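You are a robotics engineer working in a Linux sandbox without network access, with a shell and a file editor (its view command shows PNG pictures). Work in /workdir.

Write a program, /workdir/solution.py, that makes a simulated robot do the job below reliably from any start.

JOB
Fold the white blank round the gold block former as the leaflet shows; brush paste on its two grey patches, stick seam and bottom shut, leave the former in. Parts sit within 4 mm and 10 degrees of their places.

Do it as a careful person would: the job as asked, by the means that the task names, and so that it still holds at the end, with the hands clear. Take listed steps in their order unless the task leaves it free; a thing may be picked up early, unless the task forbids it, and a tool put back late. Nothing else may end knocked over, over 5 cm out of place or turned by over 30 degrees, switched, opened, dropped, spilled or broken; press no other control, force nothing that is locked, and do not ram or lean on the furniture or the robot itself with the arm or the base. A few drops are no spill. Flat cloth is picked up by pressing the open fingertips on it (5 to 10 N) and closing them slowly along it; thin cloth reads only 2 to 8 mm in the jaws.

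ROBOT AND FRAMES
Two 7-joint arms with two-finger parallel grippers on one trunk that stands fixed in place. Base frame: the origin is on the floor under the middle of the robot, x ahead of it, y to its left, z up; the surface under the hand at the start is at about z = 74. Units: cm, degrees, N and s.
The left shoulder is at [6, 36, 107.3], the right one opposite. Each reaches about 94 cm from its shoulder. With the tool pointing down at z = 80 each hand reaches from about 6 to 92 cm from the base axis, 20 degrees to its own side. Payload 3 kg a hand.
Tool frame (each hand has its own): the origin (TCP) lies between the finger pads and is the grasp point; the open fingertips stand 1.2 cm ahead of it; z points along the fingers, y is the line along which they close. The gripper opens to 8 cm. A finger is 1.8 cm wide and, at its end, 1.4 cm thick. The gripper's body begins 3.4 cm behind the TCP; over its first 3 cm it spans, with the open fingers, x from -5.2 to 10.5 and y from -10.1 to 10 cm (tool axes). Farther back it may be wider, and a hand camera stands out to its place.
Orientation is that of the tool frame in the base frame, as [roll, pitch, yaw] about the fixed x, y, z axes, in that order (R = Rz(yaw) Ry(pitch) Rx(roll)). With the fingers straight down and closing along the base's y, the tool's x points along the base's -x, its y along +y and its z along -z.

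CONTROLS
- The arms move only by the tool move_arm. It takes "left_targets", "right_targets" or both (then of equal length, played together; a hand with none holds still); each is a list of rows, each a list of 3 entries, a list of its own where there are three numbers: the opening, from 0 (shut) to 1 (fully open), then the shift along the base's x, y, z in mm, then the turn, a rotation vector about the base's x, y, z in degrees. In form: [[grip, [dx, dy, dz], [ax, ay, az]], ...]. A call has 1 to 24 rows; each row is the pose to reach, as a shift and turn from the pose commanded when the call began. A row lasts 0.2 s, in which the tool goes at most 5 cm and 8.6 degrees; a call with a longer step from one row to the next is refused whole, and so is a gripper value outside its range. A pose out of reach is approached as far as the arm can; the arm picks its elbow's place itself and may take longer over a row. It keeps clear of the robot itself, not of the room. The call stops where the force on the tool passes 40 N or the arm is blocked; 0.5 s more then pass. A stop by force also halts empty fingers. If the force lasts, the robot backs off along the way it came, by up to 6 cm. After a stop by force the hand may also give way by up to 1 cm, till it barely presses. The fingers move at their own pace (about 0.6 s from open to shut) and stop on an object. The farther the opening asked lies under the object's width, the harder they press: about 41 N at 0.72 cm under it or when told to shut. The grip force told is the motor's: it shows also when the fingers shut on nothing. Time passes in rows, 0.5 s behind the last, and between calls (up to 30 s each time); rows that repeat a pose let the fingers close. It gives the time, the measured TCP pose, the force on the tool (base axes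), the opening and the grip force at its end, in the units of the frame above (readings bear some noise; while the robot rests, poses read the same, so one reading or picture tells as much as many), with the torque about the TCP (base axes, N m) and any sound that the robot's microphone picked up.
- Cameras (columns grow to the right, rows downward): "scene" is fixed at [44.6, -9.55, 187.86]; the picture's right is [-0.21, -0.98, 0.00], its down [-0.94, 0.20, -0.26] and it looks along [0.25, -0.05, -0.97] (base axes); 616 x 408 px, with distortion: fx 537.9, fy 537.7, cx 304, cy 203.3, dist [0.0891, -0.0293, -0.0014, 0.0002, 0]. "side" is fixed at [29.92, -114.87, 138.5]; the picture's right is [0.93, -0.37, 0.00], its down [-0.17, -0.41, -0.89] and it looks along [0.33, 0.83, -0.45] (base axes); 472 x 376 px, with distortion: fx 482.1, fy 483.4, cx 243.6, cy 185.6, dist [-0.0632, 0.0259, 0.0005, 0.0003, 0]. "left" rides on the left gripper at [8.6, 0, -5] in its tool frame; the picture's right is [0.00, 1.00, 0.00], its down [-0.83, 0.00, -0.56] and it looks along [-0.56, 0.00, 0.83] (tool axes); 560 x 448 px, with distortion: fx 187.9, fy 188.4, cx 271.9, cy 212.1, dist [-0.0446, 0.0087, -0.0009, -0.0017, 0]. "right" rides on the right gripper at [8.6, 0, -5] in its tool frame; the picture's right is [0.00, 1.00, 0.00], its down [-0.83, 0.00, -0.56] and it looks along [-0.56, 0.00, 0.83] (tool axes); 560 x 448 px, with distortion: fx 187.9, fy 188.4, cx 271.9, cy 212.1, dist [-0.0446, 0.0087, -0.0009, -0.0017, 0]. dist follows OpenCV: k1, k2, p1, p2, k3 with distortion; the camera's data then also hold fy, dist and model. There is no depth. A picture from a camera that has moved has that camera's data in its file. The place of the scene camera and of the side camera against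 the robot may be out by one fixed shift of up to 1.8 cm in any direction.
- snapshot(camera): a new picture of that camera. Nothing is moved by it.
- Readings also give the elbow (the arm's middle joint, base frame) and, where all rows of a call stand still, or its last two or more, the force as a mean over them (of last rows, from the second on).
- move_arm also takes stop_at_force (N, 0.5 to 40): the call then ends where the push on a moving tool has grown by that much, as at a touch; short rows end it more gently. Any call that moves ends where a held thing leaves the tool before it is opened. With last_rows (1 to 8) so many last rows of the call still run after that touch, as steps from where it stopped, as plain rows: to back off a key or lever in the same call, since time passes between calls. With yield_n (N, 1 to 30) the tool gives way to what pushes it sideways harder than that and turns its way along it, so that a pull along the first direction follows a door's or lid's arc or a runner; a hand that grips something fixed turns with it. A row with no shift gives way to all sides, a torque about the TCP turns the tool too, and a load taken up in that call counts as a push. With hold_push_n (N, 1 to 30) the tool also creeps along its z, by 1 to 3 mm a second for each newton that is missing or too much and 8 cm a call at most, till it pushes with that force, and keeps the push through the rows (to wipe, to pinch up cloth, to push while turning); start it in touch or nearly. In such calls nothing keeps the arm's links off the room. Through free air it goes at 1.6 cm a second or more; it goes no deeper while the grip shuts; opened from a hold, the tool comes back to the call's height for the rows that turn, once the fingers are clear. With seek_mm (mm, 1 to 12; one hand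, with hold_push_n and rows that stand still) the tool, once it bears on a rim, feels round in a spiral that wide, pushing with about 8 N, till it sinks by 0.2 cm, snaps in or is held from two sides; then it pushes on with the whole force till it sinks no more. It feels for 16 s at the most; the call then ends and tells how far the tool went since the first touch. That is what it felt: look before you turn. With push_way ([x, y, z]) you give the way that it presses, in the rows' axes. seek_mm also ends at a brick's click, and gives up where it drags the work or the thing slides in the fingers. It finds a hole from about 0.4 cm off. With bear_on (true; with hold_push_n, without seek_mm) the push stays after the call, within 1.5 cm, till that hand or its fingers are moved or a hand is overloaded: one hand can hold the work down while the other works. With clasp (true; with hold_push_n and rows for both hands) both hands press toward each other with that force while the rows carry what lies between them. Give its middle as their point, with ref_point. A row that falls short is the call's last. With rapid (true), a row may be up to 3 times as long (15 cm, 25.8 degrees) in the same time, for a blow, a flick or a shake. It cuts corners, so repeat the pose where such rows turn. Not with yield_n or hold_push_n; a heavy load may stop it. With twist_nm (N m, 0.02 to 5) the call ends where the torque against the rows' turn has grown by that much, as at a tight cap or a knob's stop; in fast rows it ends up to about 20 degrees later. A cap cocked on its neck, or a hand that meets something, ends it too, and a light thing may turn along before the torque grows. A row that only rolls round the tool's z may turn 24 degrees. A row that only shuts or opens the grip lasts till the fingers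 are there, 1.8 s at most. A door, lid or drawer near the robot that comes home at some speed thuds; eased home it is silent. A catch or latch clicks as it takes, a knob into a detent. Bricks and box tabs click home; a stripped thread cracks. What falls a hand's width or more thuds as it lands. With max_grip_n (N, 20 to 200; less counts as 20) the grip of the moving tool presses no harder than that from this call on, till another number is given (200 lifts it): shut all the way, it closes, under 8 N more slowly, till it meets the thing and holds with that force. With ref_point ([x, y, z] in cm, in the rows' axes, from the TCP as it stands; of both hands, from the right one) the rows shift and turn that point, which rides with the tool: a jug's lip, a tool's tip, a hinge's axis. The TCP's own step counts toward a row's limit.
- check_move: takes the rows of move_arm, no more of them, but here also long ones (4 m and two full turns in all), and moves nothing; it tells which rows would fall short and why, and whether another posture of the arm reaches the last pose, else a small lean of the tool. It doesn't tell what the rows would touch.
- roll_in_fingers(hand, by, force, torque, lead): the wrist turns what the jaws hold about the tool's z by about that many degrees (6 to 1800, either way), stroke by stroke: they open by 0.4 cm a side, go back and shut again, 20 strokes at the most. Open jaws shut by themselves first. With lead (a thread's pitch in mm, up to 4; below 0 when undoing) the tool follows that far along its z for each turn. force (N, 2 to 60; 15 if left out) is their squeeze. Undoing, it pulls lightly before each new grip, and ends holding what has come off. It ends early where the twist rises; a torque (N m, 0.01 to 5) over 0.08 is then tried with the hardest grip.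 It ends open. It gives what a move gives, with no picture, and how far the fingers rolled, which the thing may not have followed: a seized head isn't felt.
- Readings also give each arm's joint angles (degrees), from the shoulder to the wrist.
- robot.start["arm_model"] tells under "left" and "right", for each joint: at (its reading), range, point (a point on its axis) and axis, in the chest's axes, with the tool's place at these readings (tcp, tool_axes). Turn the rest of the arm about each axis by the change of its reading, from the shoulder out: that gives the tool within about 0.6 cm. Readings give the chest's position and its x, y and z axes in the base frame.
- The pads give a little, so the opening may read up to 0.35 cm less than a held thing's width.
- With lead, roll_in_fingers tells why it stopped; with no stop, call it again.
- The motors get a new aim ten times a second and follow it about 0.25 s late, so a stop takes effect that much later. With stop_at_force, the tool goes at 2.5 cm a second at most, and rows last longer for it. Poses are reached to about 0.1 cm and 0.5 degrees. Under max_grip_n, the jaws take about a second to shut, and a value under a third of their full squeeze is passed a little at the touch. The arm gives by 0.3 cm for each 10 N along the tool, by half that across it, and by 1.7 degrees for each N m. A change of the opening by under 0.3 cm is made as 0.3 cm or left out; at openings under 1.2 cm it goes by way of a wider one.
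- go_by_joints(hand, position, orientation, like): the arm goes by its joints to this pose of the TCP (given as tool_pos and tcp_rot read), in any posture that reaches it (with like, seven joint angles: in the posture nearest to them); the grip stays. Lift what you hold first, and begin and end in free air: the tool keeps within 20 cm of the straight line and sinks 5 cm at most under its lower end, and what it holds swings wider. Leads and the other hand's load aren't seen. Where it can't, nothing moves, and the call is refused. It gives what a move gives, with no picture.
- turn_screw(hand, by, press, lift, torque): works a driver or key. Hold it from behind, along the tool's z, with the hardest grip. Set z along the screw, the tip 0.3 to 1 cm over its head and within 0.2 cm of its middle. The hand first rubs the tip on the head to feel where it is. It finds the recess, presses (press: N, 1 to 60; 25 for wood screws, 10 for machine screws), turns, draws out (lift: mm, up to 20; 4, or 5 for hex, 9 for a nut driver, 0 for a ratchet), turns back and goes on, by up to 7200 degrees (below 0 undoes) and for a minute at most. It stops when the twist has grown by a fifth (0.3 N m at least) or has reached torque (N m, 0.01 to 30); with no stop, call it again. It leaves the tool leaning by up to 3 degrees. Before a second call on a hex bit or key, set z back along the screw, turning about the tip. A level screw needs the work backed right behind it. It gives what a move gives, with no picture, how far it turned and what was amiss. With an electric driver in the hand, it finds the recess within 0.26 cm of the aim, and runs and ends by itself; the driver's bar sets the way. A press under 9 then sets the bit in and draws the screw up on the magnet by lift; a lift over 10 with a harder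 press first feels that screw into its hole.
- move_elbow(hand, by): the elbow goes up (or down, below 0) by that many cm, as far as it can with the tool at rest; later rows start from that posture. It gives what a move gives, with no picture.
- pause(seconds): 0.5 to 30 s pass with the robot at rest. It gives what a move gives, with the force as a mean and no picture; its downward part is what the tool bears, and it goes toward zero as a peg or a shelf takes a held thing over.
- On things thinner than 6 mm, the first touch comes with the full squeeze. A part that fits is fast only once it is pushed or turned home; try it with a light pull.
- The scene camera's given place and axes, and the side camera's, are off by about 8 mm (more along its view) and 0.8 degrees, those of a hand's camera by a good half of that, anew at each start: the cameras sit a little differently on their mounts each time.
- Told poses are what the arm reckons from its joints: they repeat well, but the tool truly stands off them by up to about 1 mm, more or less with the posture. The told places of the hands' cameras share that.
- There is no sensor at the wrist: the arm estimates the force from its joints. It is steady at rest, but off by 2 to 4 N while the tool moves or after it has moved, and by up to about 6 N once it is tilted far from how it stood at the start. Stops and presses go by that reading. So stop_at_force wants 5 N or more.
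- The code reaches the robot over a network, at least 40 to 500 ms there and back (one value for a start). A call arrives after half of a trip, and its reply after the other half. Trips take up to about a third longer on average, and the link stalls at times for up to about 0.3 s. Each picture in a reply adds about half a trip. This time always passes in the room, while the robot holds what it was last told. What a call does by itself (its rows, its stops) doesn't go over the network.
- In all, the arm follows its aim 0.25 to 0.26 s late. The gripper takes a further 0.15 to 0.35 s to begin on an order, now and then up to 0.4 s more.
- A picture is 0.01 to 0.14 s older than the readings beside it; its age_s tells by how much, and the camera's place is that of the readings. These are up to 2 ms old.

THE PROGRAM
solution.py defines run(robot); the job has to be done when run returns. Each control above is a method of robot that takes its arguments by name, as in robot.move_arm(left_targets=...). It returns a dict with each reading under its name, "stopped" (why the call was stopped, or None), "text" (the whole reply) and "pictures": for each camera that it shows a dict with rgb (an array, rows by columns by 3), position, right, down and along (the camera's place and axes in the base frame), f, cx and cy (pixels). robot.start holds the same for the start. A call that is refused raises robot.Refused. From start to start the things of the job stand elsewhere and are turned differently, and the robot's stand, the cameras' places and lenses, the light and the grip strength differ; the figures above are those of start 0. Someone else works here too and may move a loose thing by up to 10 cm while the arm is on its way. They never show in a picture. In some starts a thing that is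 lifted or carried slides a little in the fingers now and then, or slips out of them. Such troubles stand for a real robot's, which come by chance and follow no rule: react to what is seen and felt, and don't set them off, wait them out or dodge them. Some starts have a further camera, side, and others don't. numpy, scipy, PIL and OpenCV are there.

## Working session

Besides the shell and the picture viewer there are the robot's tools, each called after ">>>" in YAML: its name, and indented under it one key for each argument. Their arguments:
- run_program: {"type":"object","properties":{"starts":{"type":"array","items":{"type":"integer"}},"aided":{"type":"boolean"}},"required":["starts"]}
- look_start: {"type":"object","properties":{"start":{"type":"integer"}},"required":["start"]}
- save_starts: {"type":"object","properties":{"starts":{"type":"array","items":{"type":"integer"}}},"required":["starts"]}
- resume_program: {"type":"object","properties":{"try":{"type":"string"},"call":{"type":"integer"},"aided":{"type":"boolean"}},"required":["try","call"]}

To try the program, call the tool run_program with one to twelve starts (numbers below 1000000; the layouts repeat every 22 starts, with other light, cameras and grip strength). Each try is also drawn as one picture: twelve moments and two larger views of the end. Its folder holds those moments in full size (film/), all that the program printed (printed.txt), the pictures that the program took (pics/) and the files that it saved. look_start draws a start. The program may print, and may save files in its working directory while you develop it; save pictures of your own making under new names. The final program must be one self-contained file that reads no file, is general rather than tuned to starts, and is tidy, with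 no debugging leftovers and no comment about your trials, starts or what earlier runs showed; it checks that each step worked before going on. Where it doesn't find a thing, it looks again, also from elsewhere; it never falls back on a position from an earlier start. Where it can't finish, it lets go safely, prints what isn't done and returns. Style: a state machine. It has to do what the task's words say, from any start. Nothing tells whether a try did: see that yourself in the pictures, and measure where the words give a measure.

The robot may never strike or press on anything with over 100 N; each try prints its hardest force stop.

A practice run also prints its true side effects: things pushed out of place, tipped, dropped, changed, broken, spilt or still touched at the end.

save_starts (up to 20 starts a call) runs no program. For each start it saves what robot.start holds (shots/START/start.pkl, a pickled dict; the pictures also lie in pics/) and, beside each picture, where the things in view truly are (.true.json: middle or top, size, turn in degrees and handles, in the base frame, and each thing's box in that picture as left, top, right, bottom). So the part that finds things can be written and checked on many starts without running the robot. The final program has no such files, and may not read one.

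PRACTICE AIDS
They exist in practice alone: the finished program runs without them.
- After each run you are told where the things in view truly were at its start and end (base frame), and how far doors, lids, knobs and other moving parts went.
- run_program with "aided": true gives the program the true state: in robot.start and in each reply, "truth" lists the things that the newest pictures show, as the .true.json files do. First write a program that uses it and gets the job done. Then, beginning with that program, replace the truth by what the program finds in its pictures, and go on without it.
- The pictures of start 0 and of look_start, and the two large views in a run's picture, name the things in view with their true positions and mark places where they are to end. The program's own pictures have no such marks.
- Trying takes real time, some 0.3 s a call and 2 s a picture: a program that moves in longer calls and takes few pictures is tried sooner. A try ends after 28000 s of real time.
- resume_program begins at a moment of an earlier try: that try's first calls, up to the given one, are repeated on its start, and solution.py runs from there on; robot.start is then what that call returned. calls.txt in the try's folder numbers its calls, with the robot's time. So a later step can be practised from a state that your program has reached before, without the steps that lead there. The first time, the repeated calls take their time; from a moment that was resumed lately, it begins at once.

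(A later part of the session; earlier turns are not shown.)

>>> run_program:
  starts: [0,4,21,11]
  aided: true

```text
start 0: the program ran to its end; ended at 148 s after 82 calls; force stops 0; side effects: none; picture: runs/027_start0/film.png
truly, at the start (base frame, cm): white bag blank middle [67.2, -24.6, 74.0], turned -131.0 degrees; gold block former middle [81.4, 3.1, 76.6], turned -22.0 degrees; white bag blank inner bottom flap middle [49.8, -29.9, 76.0], turned to 21.5 degrees (shut 90.0, open 0.0); white bag blank front middle [57.1, -36.4, 75.4], turned to 8.1 degrees (shut 90.0, open 0.0); top board middle [65.8, 54.2, 75.1], turned -90.0 degrees; white bag blank right tuck middle [55.2, -24.4, 74.8], turned to 24.0 degrees (shut 90.0, open 0.0); white bag blank right side middle [62.2, -30.6, 74.2], turned to 3.6 degrees (shut 90.0, open 0.0); white bag blank outer bottom flap middle [59.7, -18.2, 74.9], turned to 25.5 degrees (shut 90.0, open 0.0); white bag blank left tuck middle [65.2, -12.9, 75.2], turned to 24.0 degrees (shut 90.0, open 0.0); white bag blank left side middle [72.3, -18.9, 74.6], turned to 11.0 degrees (shut 90.0, open 0.0); press bed middle [79.5, 54.2, 83.1], turned -90.0 degrees; press board middle [65.8, 29.2, 74.8], turned -90.0 degrees
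truly, at the end (base frame, cm): white bag blank middle [48.8, -11.1, 74.0], turned 92.0 degrees; gold block former middle [44.1, -11.3, 76.7], turned 92.0 degrees; white bag blank left side middle [48.8, -18.8, 74.6], turned to 11.0 degrees (shut 90.0, open 0.0); white bag blank seam flap middle [48.6, -22.7, 75.8], turned to 22.0 degrees (shut 90.0, open 0.0); white bag blank right side middle [48.4, -3.3, 74.2], turned to 3.4 degrees (shut 90.0, open 0.0); white bag blank outer bottom flap middle [58.6, -10.9, 74.8], turned to 25.5 degrees (shut 90.0, open 0.0); white bag blank left tuck middle [58.2, -18.5, 75.2], turned to 24.0 degrees (shut 90.0, open 0.0); white bag blank front middle [48.3, 4.3, 75.4], turned to 8.1 degrees (shut 90.0, open 0.0); white bag blank right tuck middle [57.8, -3.2, 74.8], turned to 24.0 degrees (shut 90.0, open 0.0); white bag blank inner bottom flap middle [58.0, 4.5, 76.0], turned to 21.5 degrees (shut 90.0, open 0.0)
truly, parts that move: white bag blank inner bottom flap turns from 90 (shut) to 0 (open) degrees: 21.5 at the start, 21.5 to 21.5 on the way, 21.5 at the end; white bag blank front turns from 90 (shut) to 0 (open) degrees: 8.1 at the start, 8.1 to 8.1 on the way, 8.1 at the end; white bag blank right tuck turns from 90 (shut) to 0 (open) degrees: 24 at the start, 24 to 24 on the way, 24 at the end; white bag blank right side turns from 90 (shut) to 0 (open) degrees: 3.6 at the start, 3.4 to 3.6 on the way, 3.4 at the end; white bag blank outer bottom flap turns from 90 (shut) to 0 (open) degrees: 25.5 at the start, 25.5 to 25.5 on the way, 25.5 at the end; white bag blank left tuck turns from 90 (shut) to 0 (open) degrees: 24 at the start, 24 to 24 on the way, 24 at the end; white bag blank left side turns from 90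 (shut) to 0 (open) degrees: 11 at the start, 11 to 11 on the way, 11 at the end; white bag blank seam flap turns from 90 (shut) to 0 (open) degrees: 22 at the start, 22 to 22 on the way, 22 at the end
survey t=22 W(61.1 -19.3 -131) err[-0.01 -0.04  0.22] Ferr[-0.1  -0.02  0.25] FinW[-30.22   0.67 109.  ] site[ 57. -11.]
slide_former t=47 W(61.1 -19.3 -131) err[-0.01 -0.04  0.22] Ferr[-0.38  0.19 -0.71] FinW[-26.86  -5.94 110.  ]
relay t=87 W(61.1 -19.3 -131) err[-0.01 -0.04  0.22] Ferr[-0.04 -0.19 -0.89] FinW[-22.71  -6.44  80.  ]
seat t=131 W(56.9 -10.8 92) err[-0.01  0.05 -0.29] Ferr[ 0.02 -0.08 -0.03] FinW[ 0.18 10.33 -2.  ]
seat t=148 W(56.9 -10.8 92) err[-0.04  0.03 -0.29] Ferr[ 0.05 -0.   -0.35] FinW[-0.04 12.83  0.  ]
paste t=148

start 4: the program ran to its end; ended at 173 s after 82 calls; force stops 0; side effects: none; picture: runs/027_start4/film.png
truly, at the start (base frame, cm): white bag blank middle [74.0, -14.8, 74.0], turned -110.0 degrees; gold block former middle [87.0, 7.8, 76.6], turned 93.0 degrees; white bag blank inner bottom flap middle [59.7, -26.0, 76.0], turned to 21.5 degrees (shut 90.0, open 0.0); white bag blank front middle [68.8, -29.3, 75.4], turned to 8.1 degrees (shut 90.0, open 0.0); white bag blank right tuck middle [62.7, -18.9, 74.8], turned to 24.0 degrees (shut 90.0, open 0.0); white bag blank right side middle [71.5, -22.2, 74.2], turned to 3.6 degrees (shut 90.0, open 0.0); white bag blank outer bottom flap middle [64.7, -11.5, 74.9], turned to 25.5 degrees (shut 90.0, open 0.0); paste pot brush middle [75.1, -49.6, 80.8], turned -74.0 degrees; white bag blank left tuck middle [67.8, -4.5, 75.2], turned to 24.0 degrees (shut 90.0, open 0.0); press board middle [70.8, 34.2, 74.8], turned -90.0 degrees; paste pot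 middle [75.1, -49.6, 77.1], turned -74.0 degrees; white bag blank seam flap middle [78.3, -4.0, 75.9], turned to 22.0 degrees (shut 90.0, open 0.0); blue banded bundle middle [84.5, 26.2, 75.1], turned -90.0 degrees; white bag blank left side middle [76.7, -7.6, 74.6], turned to 11.0 degrees (shut 90.0, open 0.0); red banded bundle middle [84.5, 34.2, 75.1], turned -90.0 degrees
truly, at the end (base frame, cm): white bag blank middle [50.0, -6.1, 74.0], turned 90.0 degrees; gold block former middle [45.3, -6.2, 76.7], turned 90.0 degrees; white bag blank left side middle [49.9, -13.8, 74.6], turned to 11.0 degrees (shut 90.0, open 0.0); white bag blank seam flap middle [49.5, -17.7, 75.9], turned to 22.0 degrees (shut 90.0, open 0.0); white bag blank right side middle [49.8, 1.7, 74.2], turned to 3.6 degrees (shut 90.0, open 0.0); white bag blank outer bottom flap middle [59.8, -6.1, 74.8], turned to 25.5 degrees (shut 90.0, open 0.0); white bag blank front middle [49.8, 9.3, 75.4], turned to 8.1 degrees (shut 90.0, open 0.0); white bag blank left tuck middle [59.2, -13.7, 75.2], turned to 24.0 degrees (shut 90.0, open 0.0); white bag blank right tuck middle [59.2, 1.6, 74.8], turned to 24.0 degrees (shut 90.0, open 0.0); white bag blank inner bottom flap middle [59.6, 9.3, 76.0], turned to 21.5 degrees (shut 90.0, open 0.0)
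truly, parts that move: white bag blank inner bottom flap turns from 90 (shut) to 0 (open) degrees: 21.5 at the start, 21.5 to 21.5 on the way, 21.5 at the end; white bag blank front turns from 90 (shut) to 0 (open) degrees: 8.1 at the start, 8.1 to 8.1 on the way, 8.1 at the end; white bag blank right tuck turns from 90 (shut) to 0 (open) degrees: 24 at the start, 24 to 24 on the way, 24 at the end; white bag blank right side turns from 90 (shut) to 0 (open) degrees: 3.6 at the start, 3.6 to 3.6 on the way, 3.6 at the end; white bag blank outer bottom flap turns from 90 (shut) to 0 (open) degrees: 25.5 at the start, 25.5 to 25.5 on the way, 25.5 at the end; white bag blank left tuck turns from 90 (shut) to 0 (open) degrees: 24 at the start, 24 to 24 on the way, 24 at the end; white bag blank seam flap turns from 90 (shut) to 0 (open) degrees: 22 at the start, 22 to 22 on the way, 22 at the end; white bag blank left side turns from 90 (shut) to 0 (open) degrees: 11 at the start, 11 to 11 on the way, 11 at the end
survey t=24 W(66.4 -12.0 -110) err[-0.04  0.02 -0.03] Ferr[-0.2  -0.17  0.44] FinW[ -25.68   12.62 -157.  ] site[58. -6.]
slide_former t=52 W(66.4 -12.0 -110) err[-0.04  0.02 -0.03] Ferr[0.32 0.02 0.8 ] FinW[ -25.4     2.18 -157.  ]
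relay t=98 W(66.4 -12.0 -110) err[-0.04  0.02 -0.03] Ferr[ 0.04 -0.14  0.55] FinW[ -19.34   -5.4  -156.  ]
seat t=150 W(58.1 -5.9 91) err[-0.2   0.01 -0.78] Ferr[ 0.01 -0.1  -0.45] FinW[-0.06 10.53 -1.  ]
seat t=172 W(58.1 -6.1 90) err[-0.08  0.   -0.08] Ferr[ 0.01 -0.08 -0.42] FinW[-0.1  12.83  0.  ]
paste t=172

start 21: the program ran to its end; ended at 147 s after 80 calls; force stops 0; side effects: none; picture: runs/027_start21/film.png
truly, at the start (base frame, cm): white bag blank middle [78.9, -11.8, 74.0], turned -90.0 degrees; gold block former middle [60.7, 4.5, 76.6], turned 103.0 degrees; paste pot brush middle [74.2, -39.3, 80.8], turned -71.0 degrees; white bag blank inner bottom flap middle [69.3, -27.2, 76.0], turned to 21.5 degrees (shut 90.0, open 0.0); white bag blank right tuck middle [69.7, -19.5, 74.8], turned to 24.0 degrees (shut 90.0, open 0.0); paste pot middle [74.2, -39.3, 77.1], turned -71.0 degrees; white bag blank left tuck middle [69.7, -4.2, 75.2], turned to 24.0 degrees (shut 90.0, open 0.0); white bag blank outer bottom flap middle [69.1, -11.8, 74.9], turned to 25.5 degrees (shut 90.0, open 0.0); white bag blank front middle [79.1, -27.2, 75.4], turned to 8.1 degrees (shut 90.0, open 0.0); white bag blank seam flap middle [79.3, -0.2, 75.9], turned to 22.0 degrees (shut 90.0, open 0.0); white bag blank right side middle [79.1, -19.6, 74.2], turned to 3.6 degrees (shut 90.0, open 0.0); white bag blank left side middle [79.0, -4.1, 74.6], turned to 11.0 degrees (shut 90.0, open 0.0); press board middle [65.8, 44.2, 74.8], turned -90.0 degrees
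truly, at the end (base frame, cm): white bag blank middle [48.8, -0.9, 74.0], turned 90.0 degrees; gold block former middle [44.2, -0.8, 76.7], turned 90.0 degrees; white bag blank left side middle [48.6, -8.6, 74.6], turned to 11.5 degrees (shut 90.0, open 0.0); white bag blank seam flap middle [48.2, -12.4, 75.9], turned to 22.0 degrees (shut 90.0, open 0.0); white bag blank right side middle [48.7, 7.0, 74.2], turned to 2.7 degrees (shut 90.0, open 0.0); white bag blank outer bottom flap middle [58.6, -0.9, 74.8], turned to 25.5 degrees (shut 90.0, open 0.0); white bag blank left tuck middle [58.0, -8.5, 75.2], turned to 24.0 degrees (shut 90.0, open 0.0); white bag blank front middle [48.9, 14.6, 75.3], turned to 9.1 degrees (shut 90.0, open 0.0); white bag blank right tuck middle [58.1, 6.8, 74.8], turned to 24.0 degrees (shut 90.0, open 0.0); white bag blank inner bottom flap middle [58.6, 14.4, 76.0], turned to 21.5 degrees (shut 90.0, open 0.0)
truly, parts that move: white bag blank inner bottom flap turns from 90 (shut) to 0 (open) degrees: 21.5 at the start, 21.5 to 21.5 on the way, 21.5 at the end; white bag blank right tuck turns from 90 (shut) to 0 (open) degrees: 24 at the start, 24 to 24 on the way, 24 at the end; white bag blank left tuck turns from 90 (shut) to 0 (open) degrees: 24 at the start, 24 to 24 on the way, 24 at the end; white bag blank outer bottom flap turns from 90 (shut) to 0 (open) degrees: 25.5 at the start, 25.5 to 25.5 on the way, 25.5 at the end; white bag blank front turns from 90 (shut) to 0 (open) degrees: 8.1 at the start, 8.1 to 9.1 on the way, 9.1 at the end; white bag blank seam flap turns from 90 (shut) to 0 (open) degrees: 22 at the start, 22 to 22 on the way, 22 at the end; white bag blank right side turns from 90 (shut) to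 0 (open) degrees: 3.6 at the start, 0.7 to 3.6 on the way, 2.7 at the end; white bag blank left side turns from 90 (shut) to 0 (open) degrees: 11 at the start, 11 to 11.5 on the way, 11.5 at the end
survey t=21 W(70.8 -11.8 -90) err[ 0.04 -0.06  0.92] Ferr[-0.08  0.29 -0.34] FinW[ -16.3   -10.07 -167.  ] site[57. -1.]
slide_blank t=40 W(68.8 -14.0 -89) err[-0.07 -0.1   0.31] Ferr[-0.08  0.29 -0.34] FinW[ -18.68   -7.75 -168.  ]
   TEXT ['stopped in row 4 (right hand): the held thing left the tool; the commanded pose is now the measured one']
seat: the move ended early: stopped in row 4 (right hand): the held thing left the tool; the commanded pose is now the measured one
seat t=59 W(68.8 -14.0 -89) err[-0.07 -0.1   0.31] Ferr[-0.    0.04  0.28] FinW[ -18.68   -7.75 -168.  ]
survey t=84 W(68.8 -14.0 -89) err[-0.04 -0.07  0.25] Ferr[-0.13  0.37  0.55] FinW[ -18.78   -7.74 -168.  ] site[57. -1.]
seat t=128 W(56.9 -1.0 89) err[ 0.24 -0.02  1.  ] Ferr[0.15 0.08 0.88] FinW[-0.14 10.23  1.  ]
seat t=147 W(56.9 -0.9 90) err[ 0.14 -0.04  0.13] Ferr[ 0.07 -0.01  0.71] FinW[ 0.1  12.73  0.  ]
paste t=147

start 11: the program ran to its end; ended at 124 s after 69 calls; force stops 0; side effects: none; picture: runs/027_start11/film.png
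truly, at the start (base frame, cm): white bag blank middle [74.3, -5.7, 74.0], turned -79.0 degrees; gold block former middle [65.6, 22.0, 76.6], turned 167.0 degrees; paste pot brush middle [63.9, -36.9, 80.8], turned -103.0 degrees; white bag blank inner bottom flap middle [67.9, -22.7, 76.0], turned to 21.5 degrees (shut 90.0, open 0.0); press board middle [65.8, 49.2, 74.8], turned -90.0 degrees; white bag blank right tuck middle [66.8, -15.1, 74.8], turned to 24.0 degrees (shut 90.0, open 0.0); blue banded bundle middle [79.5, 41.2, 75.1], turned -90.0 degrees; paste pot middle [63.9, -36.9, 77.1], turned -103.0 degrees; white bag blank outer bottom flap middle [64.7, -7.6, 74.9], turned to 25.5 degrees (shut 90.0, open 0.0); white bag blank seam flap middle [72.6, 5.7, 75.9], turned to 22.0 degrees (shut 90.0, open 0.0); white bag blank left tuck middle [63.8, -0.1, 75.2], turned to 24.0 degrees (shut 90.0, open 0.0); red banded bundle middle [79.5, 49.2, 75.1], turned -90.0 degrees; white bag blank left side middle [73.0, 1.8, 74.6], turned to 11.0 degrees (shut 90.0, open 0.0); wing nut middle [89.6, 38.9, 76.0], turned 0.0 degrees; white bag blank front middle [77.4, -20.9, 75.4], turned to 8.0 degrees (shut 90.0, open 0.0); white bag blank right side middle [76.0, -13.4, 74.2], turned to 3.5 degrees (shut 90.0, open 0.0)
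truly, at the end (base frame, cm): white bag blank middle [48.8, -0.8, 74.0], turned 91.0 degrees; gold block former middle [44.1, -0.9, 76.7], turned 91.0 degrees; white bag blank left side middle [48.8, -8.5, 74.6], turned to 11.0 degrees (shut 90.0, open 0.0); white bag blank seam flap middle [48.5, -12.4, 75.9], turned to 22.0 degrees (shut 90.0, open 0.0); white bag blank right side middle [48.5, 7.0, 74.2], turned to 3.5 degrees (shut 90.0, open 0.0); white bag blank outer bottom flap middle [58.6, -0.6, 74.8], turned to 25.5 degrees (shut 90.0, open 0.0); white bag blank front middle [48.4, 14.6, 75.4], turned to 8.0 degrees (shut 90.0, open 0.0); white bag blank left tuck middle [58.1, -8.2, 75.2], turned to 24.0 degrees (shut 90.0, open 0.0); white bag blank right tuck middle [57.8, 7.1, 74.8], turned to 24.0 degrees (shut 90.0, open 0.0); white bag blank inner bottom flap middle [58.1, 14.8, 76.0], turned to 21.5 degrees (shut 90.0, open 0.0); paste pot brush middle [63.9, -36.9, 80.8], turned -103.0 degrees
truly, parts that move: white bag blank inner bottom flap turns from 90 (shut) to 0 (open) degrees: 21.5 at the start, 21.5 to 21.5 on the way, 21.5 at the end; white bag blank right tuck turns from 90 (shut) to 0 (open) degrees: 24 at the start, 24 to 24 on the way, 24 at the end; white bag blank outer bottom flap turns from 90 (shut) to 0 (open) degrees: 25.5 at the start, 25.5 to 25.5 on the way, 25.5 at the end; white bag blank seam flap turns from 90 (shut) to 0 (open) degrees: 22 at the start, 22 to 22 on the way, 22 at the end; white bag blank left tuck turns from 90 (shut) to 0 (open) degrees: 24 at the start, 24 to 24 on the way, 24 at the end; white bag blank left side turns from 90 (shut) to 0 (open) degrees: 11 at the start, 11 to 11 on the way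, 11 at the end; white bag blank front turns from 90 (shut) to 0 (open) degrees: 8 at the start, 8 to 8 on the way, 8 at the end; white bag blank right side turns from 90 (shut) to 0 (open) degrees: 3.5 at the start, 3.5 to 3.5 on the way, 3.5 at the end
survey t=20 W(66.3 -7.3 -79) err[ 0.09  0.1  -0.12] Ferr[-0.28 -0.04 -0.29] FinW[ -28.85    4.88 -114.  ] site[57. -1.]
relay t=63 W(66.3 -7.3 -79) err[ 0.09  0.1  -0.12] Ferr[-0.13 -0.13  0.53] FinW[ -25.1    -2.58 -114.  ]
seat t=106 W(56.9 -0.8 91) err[-0.01 -0.07 -0.19] Ferr[-0.01 -0.1  -0.22] FinW[ 0.04 10.53 -1.  ]
seat t=124 W(56.9 -0.7 91) err[-0.08 -0.05 -0.1 ] Ferr[ 0.01 -0.12 -0.4 ] FinW[-0.02 12.83  0.  ]
paste t=124
```

```bash
cd /workdir && ls . src dev runs && cat build.sh && cat src/a_geometry.py src/b_models.py
```

```text
.:
build.sh
dev
pics
runs
shots
solution.py
src
start0

dev:
base0.py
base1.py
base2.py
geo0.py
kin.py
mont.py
old_solution.py
shape.py
shape2.py
steps2.py
t1.py
t2.py
t3.py
t4.py
t5.py
util.py
vis.py

runs:
003_start9
004_start7
005_start11
006_start11
007_start11
008_start7
009_start11
010_start11
011_start11
011_start21
012_start11
013_start6
014_start6
015_start6
016_start6
017_start6
018_start6
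019_start6
020_start6
021_start6
022_start6
023_start6
024_start6
025_start6
026_start0
026_start1
026_start10
026_start12
026_start13
026_start2
026_start3
026_start4
026_start5
026_start7
026_start8
026_start9
027_start0
027_start11
027_start21
027_start4

src:
a_geometry.py
b_models.py
c_vision.py
d_arms.py
e_layout.py
f_job.py
z_debug.py
cd /workdir; if [ "$1" = final ]; then cat src/[a-y]_*.py > solution.py; else cat src/[a-z]_*.py > solution.py; fi; python3 -m py_compile solution.py; rm -rf __pycache__
from collections import Counter

import cv2
import numpy as np
from scipy import ndimage
from scipy.spatial.transform import Rotation

# ---------------------------------------------------------------- geometry

TABLE = 74.0
HANDS = ('left', 'right')


def sind(a):
    return np.sin(np.radians(a))


def cosd(a):
    return np.cos(np.radians(a))


def wrap(a):
    return (a + 180) % 360 - 180


def near(a, ref):
    """The angle equal to a, modulo a full turn, that lies nearest to ref."""
    return ref + wrap(a - ref)


def norm(v):
    return np.linalg.norm(v, axis=-1)


def rx(a):
    return np.array([[1, 0, 0], [0, cosd(a), -sind(a)], [0, sind(a), cosd(a)]])


def ry(a):
    return np.array([[cosd(a), 0, sind(a)], [0, 1, 0], [-sind(a), 0, cosd(a)]])


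def rz(a):
    return np.array([[cosd(a), -sind(a), 0], [sind(a), cosd(a), 0], [0, 0, 1]])


def tool(az, tilt=0, roll=0):
    """Tool axes: camera toward azimuth az, fingers down but leaning to az by tilt, to az + 90 by roll."""
    return rz(az) @ ry(-tilt) @ rx(roll + 180)


class Frame:
    """A place on the table: origin and yaw."""

    def __init__(self, x, y, yaw):
        self.xy, self.yaw = np.array([x, y], float), yaw

    def __call__(self, points):
        return np.asarray(points, float) @ rz(self.yaw).T + np.r_[self.xy, TABLE]

    def local(self, points):
        return (np.asarray(points, float) - np.r_[self.xy, TABLE]) @ rz(self.yaw)

    def moved(self, x, y, turn=0):
        return Frame(*self((x, y, 0))[:2], self.yaw + turn)

    def offset(self, other):
        """Where another frame lies in this one: x, y, turn."""
        return np.r_[self.local(other((0, 0, 0)))[:2], wrap(other.yaw - self.yaw)]

    def pose(self, point, az, tilt=0, at=(0, 0, 0)):
        """The hand pose [x, y, z, az, tilt, roll] that puts the tool's point `at` on a point of this frame."""
        return np.r_[self(point) - tool(self.yaw + az, tilt) @ at, self.yaw + az, tilt, 0]


BASE = Frame(0, 0, 0)


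# ---------------------------------------------------------------- models of the things
#
# A model is a list of (kind, corners) with flat, convex faces. The blank's frame has its origin in
# the middle of the back panel's bottom crease, x toward the front panel and y toward the open end.
# The former's frame lies under its middle, y toward the red band.

WOOD, PLAIN, PAPER, GOLD, BLUE, MARK = range(6)
HALF, LENGTH, HEIGHT = 5.0, 16.25, 5.66
HOME = 10.3
BRIDGE = 2.6
# Crease angles: right side, front, left side, seam flap, right tuck, left tuck, inner, outer flap.
OPEN = np.array([3.6, 8.1, 11, 22, 24, 24, 21.5, 25.5])


def rectangle(x0, x1, y0, y1, z=0.0):
    return np.array([[x0, y0, z], [x1, y0, z], [x1, y1, z], [x0, y1, z]], float)


def prism(kind, side, top, foot):
    low = top * [1, 1, 0] + [0, 0, foot]
    return [(kind, top)] + [(side, np.array([top[i - 1], top[i], low[i], low[i - 1]])) for i in range(len(top))]


def disc(radius, z, n=16):
    a = np.arange(n) * 360 / n
    return np.c_[radius * cosd(a), radius * sind(a), np.full(n, z)]


def panel_axes(angles):
    """Origin and axes of the back, right side, front, left side and seam flap."""
    back = (np.array([0, 0, 0.04]), np.eye(3))
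    chain = [back]
    for sign, width, a, b in ((1, 5.63, *angles[:2]), (-1, 5.49, *angles[2:4])):
        origin, axes = back[0] + [sign * HALF, 0, 0], ry(-sign * a)
        chain += [(origin, axes), (origin + axes @ [sign * width, 0, 0], ry(-sign * (a + b)))]
    return chain


def flap_axes(panel, x, y, angle):
    return panel[0] + panel[1] @ [x, y, 0], panel[1] @ rx(-angle)


def on(part, points):
    return part[0] + np.asarray(points, float) @ part[1].T


def blank_model(angles=OPEN):
    back, right, front, left, seam = panel_axes(angles)
    faces = [(PAPER, on(back, rectangle(-HALF, HALF, 0, LENGTH))),
             (PAPER, on(right, rectangle(0, 5.63, 0.26, LENGTH))),
             (PAPER, on(front, rectangle(0, 9.88, 0.13, LENGTH))),
             (PAPER, on(left, rectangle(-5.49, 0, 0.26, LENGTH))),
             (PAPER, on(seam, [[0, 0.5, 0], [0, LENGTH, 0], [-2.78, LENGTH, 0], [-2.78, 1.5, 0]])),
             (MARK, on(front, rectangle(7.6, 9.38, 1.75, 15.3, 0.02)))]
    flaps = ((right, 2.81, 0.26, 2.65, 1.15, 3.36), (left, -2.75, 0.26, 2.65, 1.15, 3.36),
             (front, 4.95, 0.13, 4.95, 2.4, 3.97), (back, 0, 0, 5, 2.4, 4.18))
    for (panel, x, y, foot, tip, length), angle in zip(flaps, angles[4:]):
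        flap = flap_axes(panel, x, y, angle)
        faces.append((PAPER, on(flap, [[-foot, 0, 0], [foot, 0, 0], [tip, -length, 0], [-tip, -length, 0]])))
    return faces + [(MARK, on(flap, rectangle(-1.95, 1.95, -3.67, -2.15, 0.02)))]


BAND = rectangle(-4.9, 4.9, 7.28, 8.58, 5.31)


def former_model(_=None):
    marks = (rectangle(1.28, 4.05, -3.22, 3.22, 5.31), rectangle(-4.05, -1.28, -3.22, 3.22, 5.31), BAND)
    return prism(GOLD, PLAIN, rectangle(-4.9, 4.9, -10, 10, 5.3), 0) + [(MARK, m) for m in marks]


def pot_model(_=None):
    return (prism(PLAIN, PLAIN, disc(2.7, 5, 8), 0) + prism(BLUE, BLUE, disc(2.2, 6.6), 6.2)
            + prism(PLAIN, PLAIN, disc(0.9, 12.4, 8), 6.6))


class Thing:
    """A model with what is known of it: x, y, yaw and the angles of its creases."""

    def __init__(self, name, model, kind, angles=()):
        self.name, self.model, self.kind = name, model, kind
        self.state = np.r_[0.0, 0.0, 0.0, angles]
        self.angles = np.array(angles, float)

    @property
    def frame(self):
        return Frame(*self.state[:3])

    def put(self, frame):
        self.state[:3] = *frame.xy, frame.yaw

    def faces(self):
        return [(kind, self.frame(corners)) for kind, corners in self.model(self.state[3:])]

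    def corners(self, state):
        return Frame(*state[:3])(np.vstack([corners for _, corners in self.model(state[3:])]))
```

```bash
cd /workdir && cat src/c_vision.py src/d_arms.py
```

```text
# ---------------------------------------------------------------- vision

# The mix of red, green and blue that grows on stepping onto each kind from a lower one.
TELL = np.array([[0, 0, 0], [0, 0, 0], [0, 0, 1], [0, 1, -1], [-1, 0, 1], [0, -1, 0]], float)
CELL = 0.5
GRID_X, GRID_Y = np.meshgrid(np.arange(20, 115, CELL), np.arange(-75, 55, CELL), indexing='ij')


def cell(xy):
    """Index into the table grid."""
    index = np.rint((np.asarray(xy)[..., :2] - [GRID_X[0, 0], GRID_Y[0, 0]]) / CELL).astype(int)
    return tuple(np.moveaxis(np.clip(index, 0, np.array(GRID_X.shape) - 1), -1, 0))


def cast(faces, origin, rays):
    """Kind of the first face that each ray meets, and how many ray lengths away it is."""
    kinds, depths = np.full(len(rays), WOOD), np.full(len(rays), np.inf)
    for kind, corners in faces:
        normal = np.cross(corners[1] - corners[0], corners[2] - corners[1])
        depth = (corners[0] - origin) @ normal / (rays @ normal + 1e-12)
        inward = np.cross(normal, np.roll(corners, -1, 0) - corners)
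        inside = ((origin + depth[:, None] * rays) @ inward.T >= (corners * inward).sum(1)).all(1)
        hit = inside & (depth > 0) & (depth < depths)
        kinds[hit], depths[hit] = kind, depth[hit]
    return kinds, depths


class Eye:
    """What is known of a hand camera: its colour gains and how it sits off its told place."""

    def __init__(self):
        self.gains = None
        self.mount = np.zeros(6)
        self.calibrated = False


class View:
    """One picture of a hand camera, sorted into kinds by colour."""

    def __init__(self, picture, eye):
        self.eye = eye
        self.position = np.array(picture['position'], float)
        self.axes = np.array([picture[k] for k in ('right', 'down', 'along')], float)
        self.focal = np.array([picture['f'], picture.get('fy', picture['f'])])
        self.centre = np.array([picture['cx'], picture['cy']])
        self.dist = picture.get('dist', [0] * 5)
        self.rgb = picture['rgb'].astype(np.float32)
        self.last_row = self.centre[1] + 0.24 * self.focal[1]
        if eye.gains is None:
            eye.gains = self.balance()
        self.rgb = np.minimum(self.rgb * eye.gains, 255 * eye.gains.min()).astype(np.float32)
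        self.light = 128 * (self.rgb / 128) ** 2.2
        r, g, b = np.moveaxis(np.log(cv2.GaussianBlur(self.rgb, (0, 0), 0.8) + 2), -1, 0)
        u, v = r - g, g - b
        self.masks = {WOOD: (u > 0.14) & (u < 0.8) & (u - v > 0.02) & (g < np.log(150)),
                      PAPER: (abs(u) < 0.16) & (abs(v) < 0.2) & (g > np.log(105)),
                      GOLD: (v - u > 0.29) & (u < 0.33) & (u > -0.1),
                      BLUE: b - r > 0.35}

    def balance(self):
        """Gains that give the table top its own colour."""
        pixels = self.rgb[:int(self.last_row):3, ::3].reshape(-1, 3) + 2
        u, v = np.log(pixels[:, 0] / pixels[:, 1]), np.log(pixels[:, 1] / pixels[:, 2])
        wood = (u > 0.2) & (u > v)
        if wood.mean() < 0.05:
            return np.ones(3)
        return np.exp([0.42 - np.median(u[wood]), 0, np.median(v[wood]) - 0.23])

    def local(self, points, mount=None):
        mount = self.eye.mount if mount is None else mount
        p = (points - self.position) @ self.axes.T - mount[:3]
        return p + np.cross(np.radians(mount[3:]), p)

    @property
    def origin(self):
        return self.position + self.eye.mount[:3] @ self.axes

    def project(self, points, mount=None):
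        p = self.local(points, mount)
        x, y = np.moveaxis(p[..., :2] / np.maximum(p[..., 2:], 1e-3), -1, 0)
        k1, k2, p1, p2, k3 = self.dist
        r2 = x * x + y * y
        radial = 1 + r2 * (k1 + r2 * (k2 + r2 * k3))
        bent = np.stack([x * radial + 2 * p1 * x * y + p2 * (r2 + 2 * x * x),
                         y * radial + 2 * p2 * x * y + p1 * (r2 + 2 * y * y)], -1)
        return np.where(r2[..., None] < 6, bent * self.focal + self.centre, -1e3)

    def shows(self, pixels):
        """Whether pixels lie in the picture and clear of the hand's own fingers."""
        return ((pixels > 3) & (pixels < [self.rgb.shape[1] - 4, self.last_row])).all(-1)

    def sample(self, image, pixels):
        flat = pixels.astype(np.float32).reshape(len(pixels), -1, 2)
        values = cv2.remap(image.astype(np.float32), flat, None, cv2.INTER_LINEAR, borderMode=cv2.BORDER_REPLICATE)
        return values.reshape(pixels.shape[:-1] + image.shape[2:])

    def share(self, kind, points):
        """How far each point looks like a kind, 0 to 1; NaN where it is out of view."""
        pixels = self.project(points)
        return np.where(self.shows(pixels), self.sample(self.masks[kind], pixels), np.nan)

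    def plan(self, kind, height=0.0):
        """The same over the table grid, at a height above the table."""
        return self.share(kind, np.dstack([GRID_X, GRID_Y, np.full(GRID_X.shape, TABLE + height)]))

    def edges(self, thing, others, reach):
        """Look for a thing's edges within `reach` cm of where they are expected.

        Gives the edge points as mixes of the model's corners, their normals in the picture, the
        offsets along these at which edges were met, and which points had one.
        """
        own = thing.faces()
        corners = np.vstack([c for _, c in own])
        mixes, ways, first = [], [], 0
        for _, face in own:
            for i in range(len(face)):
                a, b = first + i, first + (i + 1) % len(face)
                n = int(np.ceil(norm(corners[b] - corners[a]) / 0.8))
                t = (np.arange(n) + 0.5) / n
                mix = np.zeros((n, len(corners)))
                mix[:, a], mix[:, b] = 1 - t, t
                mixes.append(mix)
                ways.append(np.tile(corners[b] - corners[a], (n, 1)))
            first += len(face)
        mix, way = np.vstack(mixes), np.vstack(ways)
        points = mix @ corners
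        rays = points - self.origin
        across = np.cross(rays, way)
        across *= (1.5 * norm(rays) / self.focal[0] / (norm(across) + 1e-9))[:, None]
        faces = own + [f for other in others for f in other.faces()]
        ahead, behind = (cast(faces, self.origin, rays + s * across)[0] for s in (1, -1))
        kind = np.maximum(ahead, behind)
        just = [cast(faces, self.origin, rays + s * 0.02 * across) for s in (1, -1)]
        pixels = self.project(points)
        keep = ((ahead != behind) & (kind > PLAIN) & (just[0][0] == ahead) & (just[1][0] == behind)
                & (np.minimum(just[0][1], just[1][1]) > 0.997) & self.shows(pixels))
        if not keep.any():
            return mix[keep], np.zeros((0, 2)), np.zeros(0), np.zeros(0, bool)
        mix, points, pixels, kind = mix[keep], points[keep], pixels[keep], kind[keep]
        along = self.project(points + 0.001 * way[keep]) - pixels
        along /= norm(along)[:, None] + 1e-12
        normal = along[:, ::-1] * [1, -1]
        onto = self.project(points + across[keep] * np.sign(ahead - behind)[keep, None]) - pixels
        normal *= np.sign((normal * onto).sum(1))[:, None]
        span = max(2.5, reach * self.focal[0] / np.median(norm(rays)))
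        t = np.arange(-np.ceil(span) - 1, np.ceil(span) + 1.1, 0.5)
        line = pixels[:, None] + t[:, None] * normal[:, None]
        colours = np.mean([self.sample(self.light, line + s * along[:, None]) for s in (-1, 0, 1)], 0)
        profile = ndimage.gaussian_filter1d((colours * TELL[kind][:, None]).sum(-1), 1.5, order=1) * 2
        best = 2 + np.argmax((profile * np.exp(-0.5 * (t / span) ** 2))[:, 2:-2], 1)
        a, b, c = (profile[np.arange(len(best)), best + i] for i in (-1, 0, 1))
        shift = t[best] + 0.5 * np.clip(0.5 * (a - c) / np.minimum(a - 2 * b + c, -1e-6), -1, 1)
        return mix, normal, (pixels * normal).sum(1) + shift, b > 4


def fit(thing, views, others=(), reaches=(0.8, 0.4, 0.2), calibrate=False):
    """Lay a thing's model on its edges in the views; with calibrate, their camera's mount too.

    Gives, for each view, the share of the expected edge points that were met, and their number.
    """
    eye, n = views[0].eye, len(thing.state)
    expected = np.r_[thing.state[:3], thing.angles, np.zeros(6)]
    spread = np.r_[5, 5, 20, np.full(n - 3, 1.5), 0.3, 0.3, 0.6, [0.3] * 3]
    free = n + 6 * calibrate
    for reach in reaches:
        found = [view.edges(thing, others, reach) for view in views]
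        met = np.concatenate([f[3] for f in found])

        def misses(p):
            corners, mount = thing.corners(p[:n]), p[n:] if calibrate else None
            return np.concatenate([(view.project(mix @ corners, mount) * normal).sum(1) - offset
                                   for view, (mix, normal, offset, _) in zip(views, found)])

        p = np.r_[thing.state, eye.mount]
        miss = misses(p)
        slope = np.array([misses(p + 0.01 * d) - miss for d in np.eye(n + 6)[:free]]).T / 0.01
        step = np.zeros(free)
        for scale in np.geomspace(0.6 + 5 * reach, 0.5 + reach, 6):
            weight = met / (1 + ((miss + slope @ step) / scale) ** 2) / scale ** 2
            step = -np.linalg.solve(slope.T * weight @ slope + np.diag(spread[:free] ** -2.0),
                                    slope.T * weight @ miss + ((p - expected) / spread ** 2)[:free])
        p[:free] += step
        thing.state, eye.mount = p[:n], p[n:]
    good = np.split(met & (abs(miss + slope @ step) < 1.0), np.cumsum([len(f[3]) for f in found])[:-1])
    return np.array([g.sum() / max(len(g), 1) for g in good]), np.array([len(g) for g in good])


def mean_share(shares):
    """The mean over views of shares that may be out of view."""
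    shares = np.array(shares)
    return (np.nansum(shares, 0) + 0.03) / (np.isfinite(shares).sum(0) + 0.1)


def candidates(thing, views, count=4):
    """The places on the table that look most like a thing: rows of x, y, yaw."""
    faces = thing.model(thing.angles)
    r = int(max(norm(corners[:, :2]).max() for _, corners in faces) / CELL) + 5
    x, y = np.mgrid[-r:r + 1, -r:r + 1] * CELL
    above = np.array([0, 0, 1e4])
    kinds, depths = cast(faces, above, np.c_[x.ravel(), y.ravel(), np.zeros(x.size)] - above)
    top = kinds.reshape(x.shape) == thing.kind
    gap, nearest = ndimage.distance_transform_edt(~top, return_indices=True)
    ring = (gap > 0) & (gap < 3.5)
    heights = ((1 - depths) * above[2]).reshape(x.shape)[tuple(nearest)]
    yaws = [0] if thing.kind == BLUE else np.arange(0, 360, 6)
    turns = [cv2.getRotationMatrix2D((r, r), float(yaw), 1) for yaw in yaws]
    scores = 0
    for level in np.unique(heights[top] // 1):
        layer = heights // 1 == level
        plan = mean_share([view.plan(thing.kind, heights[layer & top].mean()) for view in views]).astype(np.float32)
        template = (layer * (top / top.sum() - ring / ring.sum())).astype(np.float32)
        scores = scores + np.array([cv2.filter2D(plan, -1, cv2.warpAffine(template, m, x.shape)) for m in turns])
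    peaks = np.argwhere(scores == ndimage.maximum_filter(scores, 9, mode='wrap'))
    peaks = peaks[np.argsort(-scores[tuple(peaks.T)])[:count]]
    return [(GRID_X[i, j], GRID_Y[i, j], yaws[k]) for k, i, j in peaks]


def search(thing, views, others=()):
    """Find a thing anywhere in the views. Gives the share of its edges that were met."""
    best, best_state = 0, thing.state.copy()
    for place in candidates(thing, views):
        thing.state = np.r_[place, thing.angles]
        for view in views:
            (share,), (number,) = fit(thing, [view], others, (2, 1.2, 0.6, 0.3))
            score = share * number / (number + 4)
            if score > best:
                best, best_state = score, thing.state.copy()
    thing.state = best_state
    if thing.kind == GOLD:
        band = np.c_[np.linspace(-4, 4, 9), np.tile(BAND.mean(0)[1:], (9, 1))]
        gold = [np.mean(mean_share([view.share(GOLD, thing.frame(band * [1, s, 1])) for view in views]))
                for s in (1, -1)]
        if gold[0] > gold[1]:
            thing.put(thing.frame.moved(0, 0, 180))
    return best


# ---------------------------------------------------------------- arms
#
# A hand pose is [x, y, z, az, tilt, roll]; openings are in cm.

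SHOULDER = {'left': np.array([6, 36, 107.3]), 'right': np.array([6, -36, 107.3])}
PARK = {'left': (32, 46, 106, 180, 0, 0), 'right': (32, -42, 106, 180, 0, 0)}
OTHER = {'left': 'right', 'right': 'left'}
WRIST_RANGE = 158


class Setback(Exception):
    """A step did not go as planned."""


def bearing(hand, point):
    dx, dy = np.asarray(point)[:2] - SHOULDER[hand][:2]
    return np.degrees(np.arctan2(dy, dx))


def mid_azimuth(hand, point):
    """The hand's azimuth at a point with its wrist in the middle of its range."""
    return bearing(hand, point) + (135 if hand == 'left' else 225)


def spare_reach(hand, pose):
    """How much farther the arm could comfortably stretch at a pose."""
    axis = tool(*pose[3:])[:, 2]
    wrist = pose[:3] - 20.7 * axis - SHOULDER[hand]
    return 70.5 - np.hypot(wrist @ axis, norm(wrist - (wrist @ axis) * axis) - 8.8)


def reachable(hand, pose):
    return spare_reach(hand, pose) > 0 and abs(wrap(pose[3] - mid_azimuth(hand, pose))) < WRIST_RANGE


def within_reach(hand, pose):
    """The pose, drawn back toward the shoulder as far as needed."""
    pose = np.array(pose, float)
    while spare_reach(hand, pose) < 2:
        pose[:2] -= cosd(bearing(hand, pose)), sind(bearing(hand, pose))
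    return pose


def turn_between(a, b):
    return Rotation.from_matrix(tool(*b[3:]) @ tool(*a[3:]).T).as_rotvec(degrees=True)


class Arms:
    """Moves the hands to absolute poses and keeps the newest readings."""

    def __init__(self, robot):
        self.robot, self.reply = robot, robot.start
        self.pose = {h: np.array([0, 0, 0, mid_azimuth(h, self.reply[h + '_tool_pos']), 0, 0]) for h in HANDS}
        self.opening = {h: min(8.0, self.width(h)) for h in HANDS}
        for hand in HANDS:
            self.sync(hand)

    def width(self, hand):
        return self.reply[hand + '_width']

    def force(self, hand):
        return np.array(self.reply[hand + '_wrist_force'])

    def measured(self, hand):
        axes = Rotation.from_euler('xyz', self.reply[hand + '_tcp_rot'], degrees=True).as_matrix()
        az, pitch, roll = Rotation.from_matrix(axes @ rx(180)).as_euler('ZYX', degrees=True)
        return np.r_[self.reply[hand + '_tool_pos'], near(az, self.pose[hand][3]), -pitch, roll]

    def sync(self, hand):
        self.pose[hand] = self.measured(hand)

    def rows(self, hand, goals, step=4.5, opening=None):
        """Cut a path through poses (or points) into rows of at most `step` cm and 8 degrees."""
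        rows, pose = [], self.pose[hand]
        opening = self.opening[hand] if opening is None else opening
        for goal in goals:
            goal = np.r_[goal, pose[len(goal):]]
            goal[3] = near(goal[3], pose[3] if abs(wrap(goal[3] - pose[3])) < 15 else mid_azimuth(hand, goal))
            way = goal - pose
            turn = np.hypot(abs(way[3]) + abs(way[5]), way[4])
            n = max(1, int(np.ceil(max(norm(way[:3]) / step, turn / 8) - 1e-6)))
            rows += [(pose + way * i / n, opening) for i in range(1, n + 1)]
            pose = goal
        return rows

    def play(self, plan, **options):
        """Play rows for one hand or both. Tells whether a stop at a touch, if asked for, ended them."""
        total, done = max(map(len, plan.values())), 0
        plan = {hand: rows + rows[-1:] * (total - len(rows)) for hand, rows in plan.items()}
        while done < total:
            n = min(24, total - done)
            while any(abs(pose - self.pose[hand])[3:].sum() > 150
                      for hand, rows in plan.items() for pose, _ in rows[done:done + n]):
                n -= 1
            targets = {hand + '_targets': [[opening / 8, ((pose - self.pose[hand])[:3] * 10).tolist(),
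                                            turn_between(self.pose[hand], pose).tolist()]
                                           for pose, opening in rows[done:done + n]]
                       for hand, rows in plan.items()}
            self.reply = self.robot.move_arm(**targets, **options)
            done += n
            for hand, rows in plan.items():
                self.pose[hand], self.opening[hand] = rows[done - 1]
            short = any(norm((self.measured(h) - self.pose[h])[:3]) > 1.5
                        or norm(turn_between(self.measured(h), self.pose[h])) > 6 for h in plan)
            if self.reply['stopped'] or short:
                for hand in plan:
                    self.sync(hand)
                if self.reply['stopped'] and 'stop_at_force' in options:
                    return True
                raise Setback('the move ended early: ' + (self.reply['stopped'] or 'it fell short'))
        return False

    def move(self, hand, *goals, step=4.5, opening=None, **options):
        return self.play({hand: self.rows(hand, goals, step, opening)}, **options)

    def move_both(self, goals, opening=None):
        self.play({hand: self.rows(hand, [goal], opening=opening) for hand, goal in goals.items()})

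    def settle(self, hand, *goals, step=4.5, opening=None):
        """Move through free air, and take out what the arm is off by at the end."""
        self.move(hand, *goals, step=step, opening=opening)
        goal, measured = self.pose[hand], self.measured(hand)
        if norm((measured - goal)[:3]) > 0.07 or norm(turn_between(measured, goal)) > 0.4:
            self.sync(hand)
            self.move(hand, goal, goal)

    def shift(self, hand, by, step=3.0, **options):
        return self.move(hand, self.pose[hand][:3] + by, step=step, **options)

    def rise(self, hand, height, step=3.0):
        """Go straight up to a height above the table, unless higher already."""
        if self.pose[hand][2] < TABLE + height - 0.1:
            self.shift(hand, (0, 0, TABLE + height - self.pose[hand][2]), step)

    def grip(self, hand, opening):
        self.move(hand, *[self.pose[hand]] * 4, opening=opening)

    def touch(self, hand, by, force=7):
        """Creep along a shift until the hand meets something. Tells whether it did."""
        return self.shift(hand, by, 0.12, stop_at_force=force)

    def wait(self, seconds):
        self.reply = self.robot.pause(seconds=seconds)

    def park(self, hand):
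        if norm((self.pose[hand] - PARK[hand])[:3]) > 1:
            self.rise(hand, 22)
            self.move(hand, PARK[hand])
```

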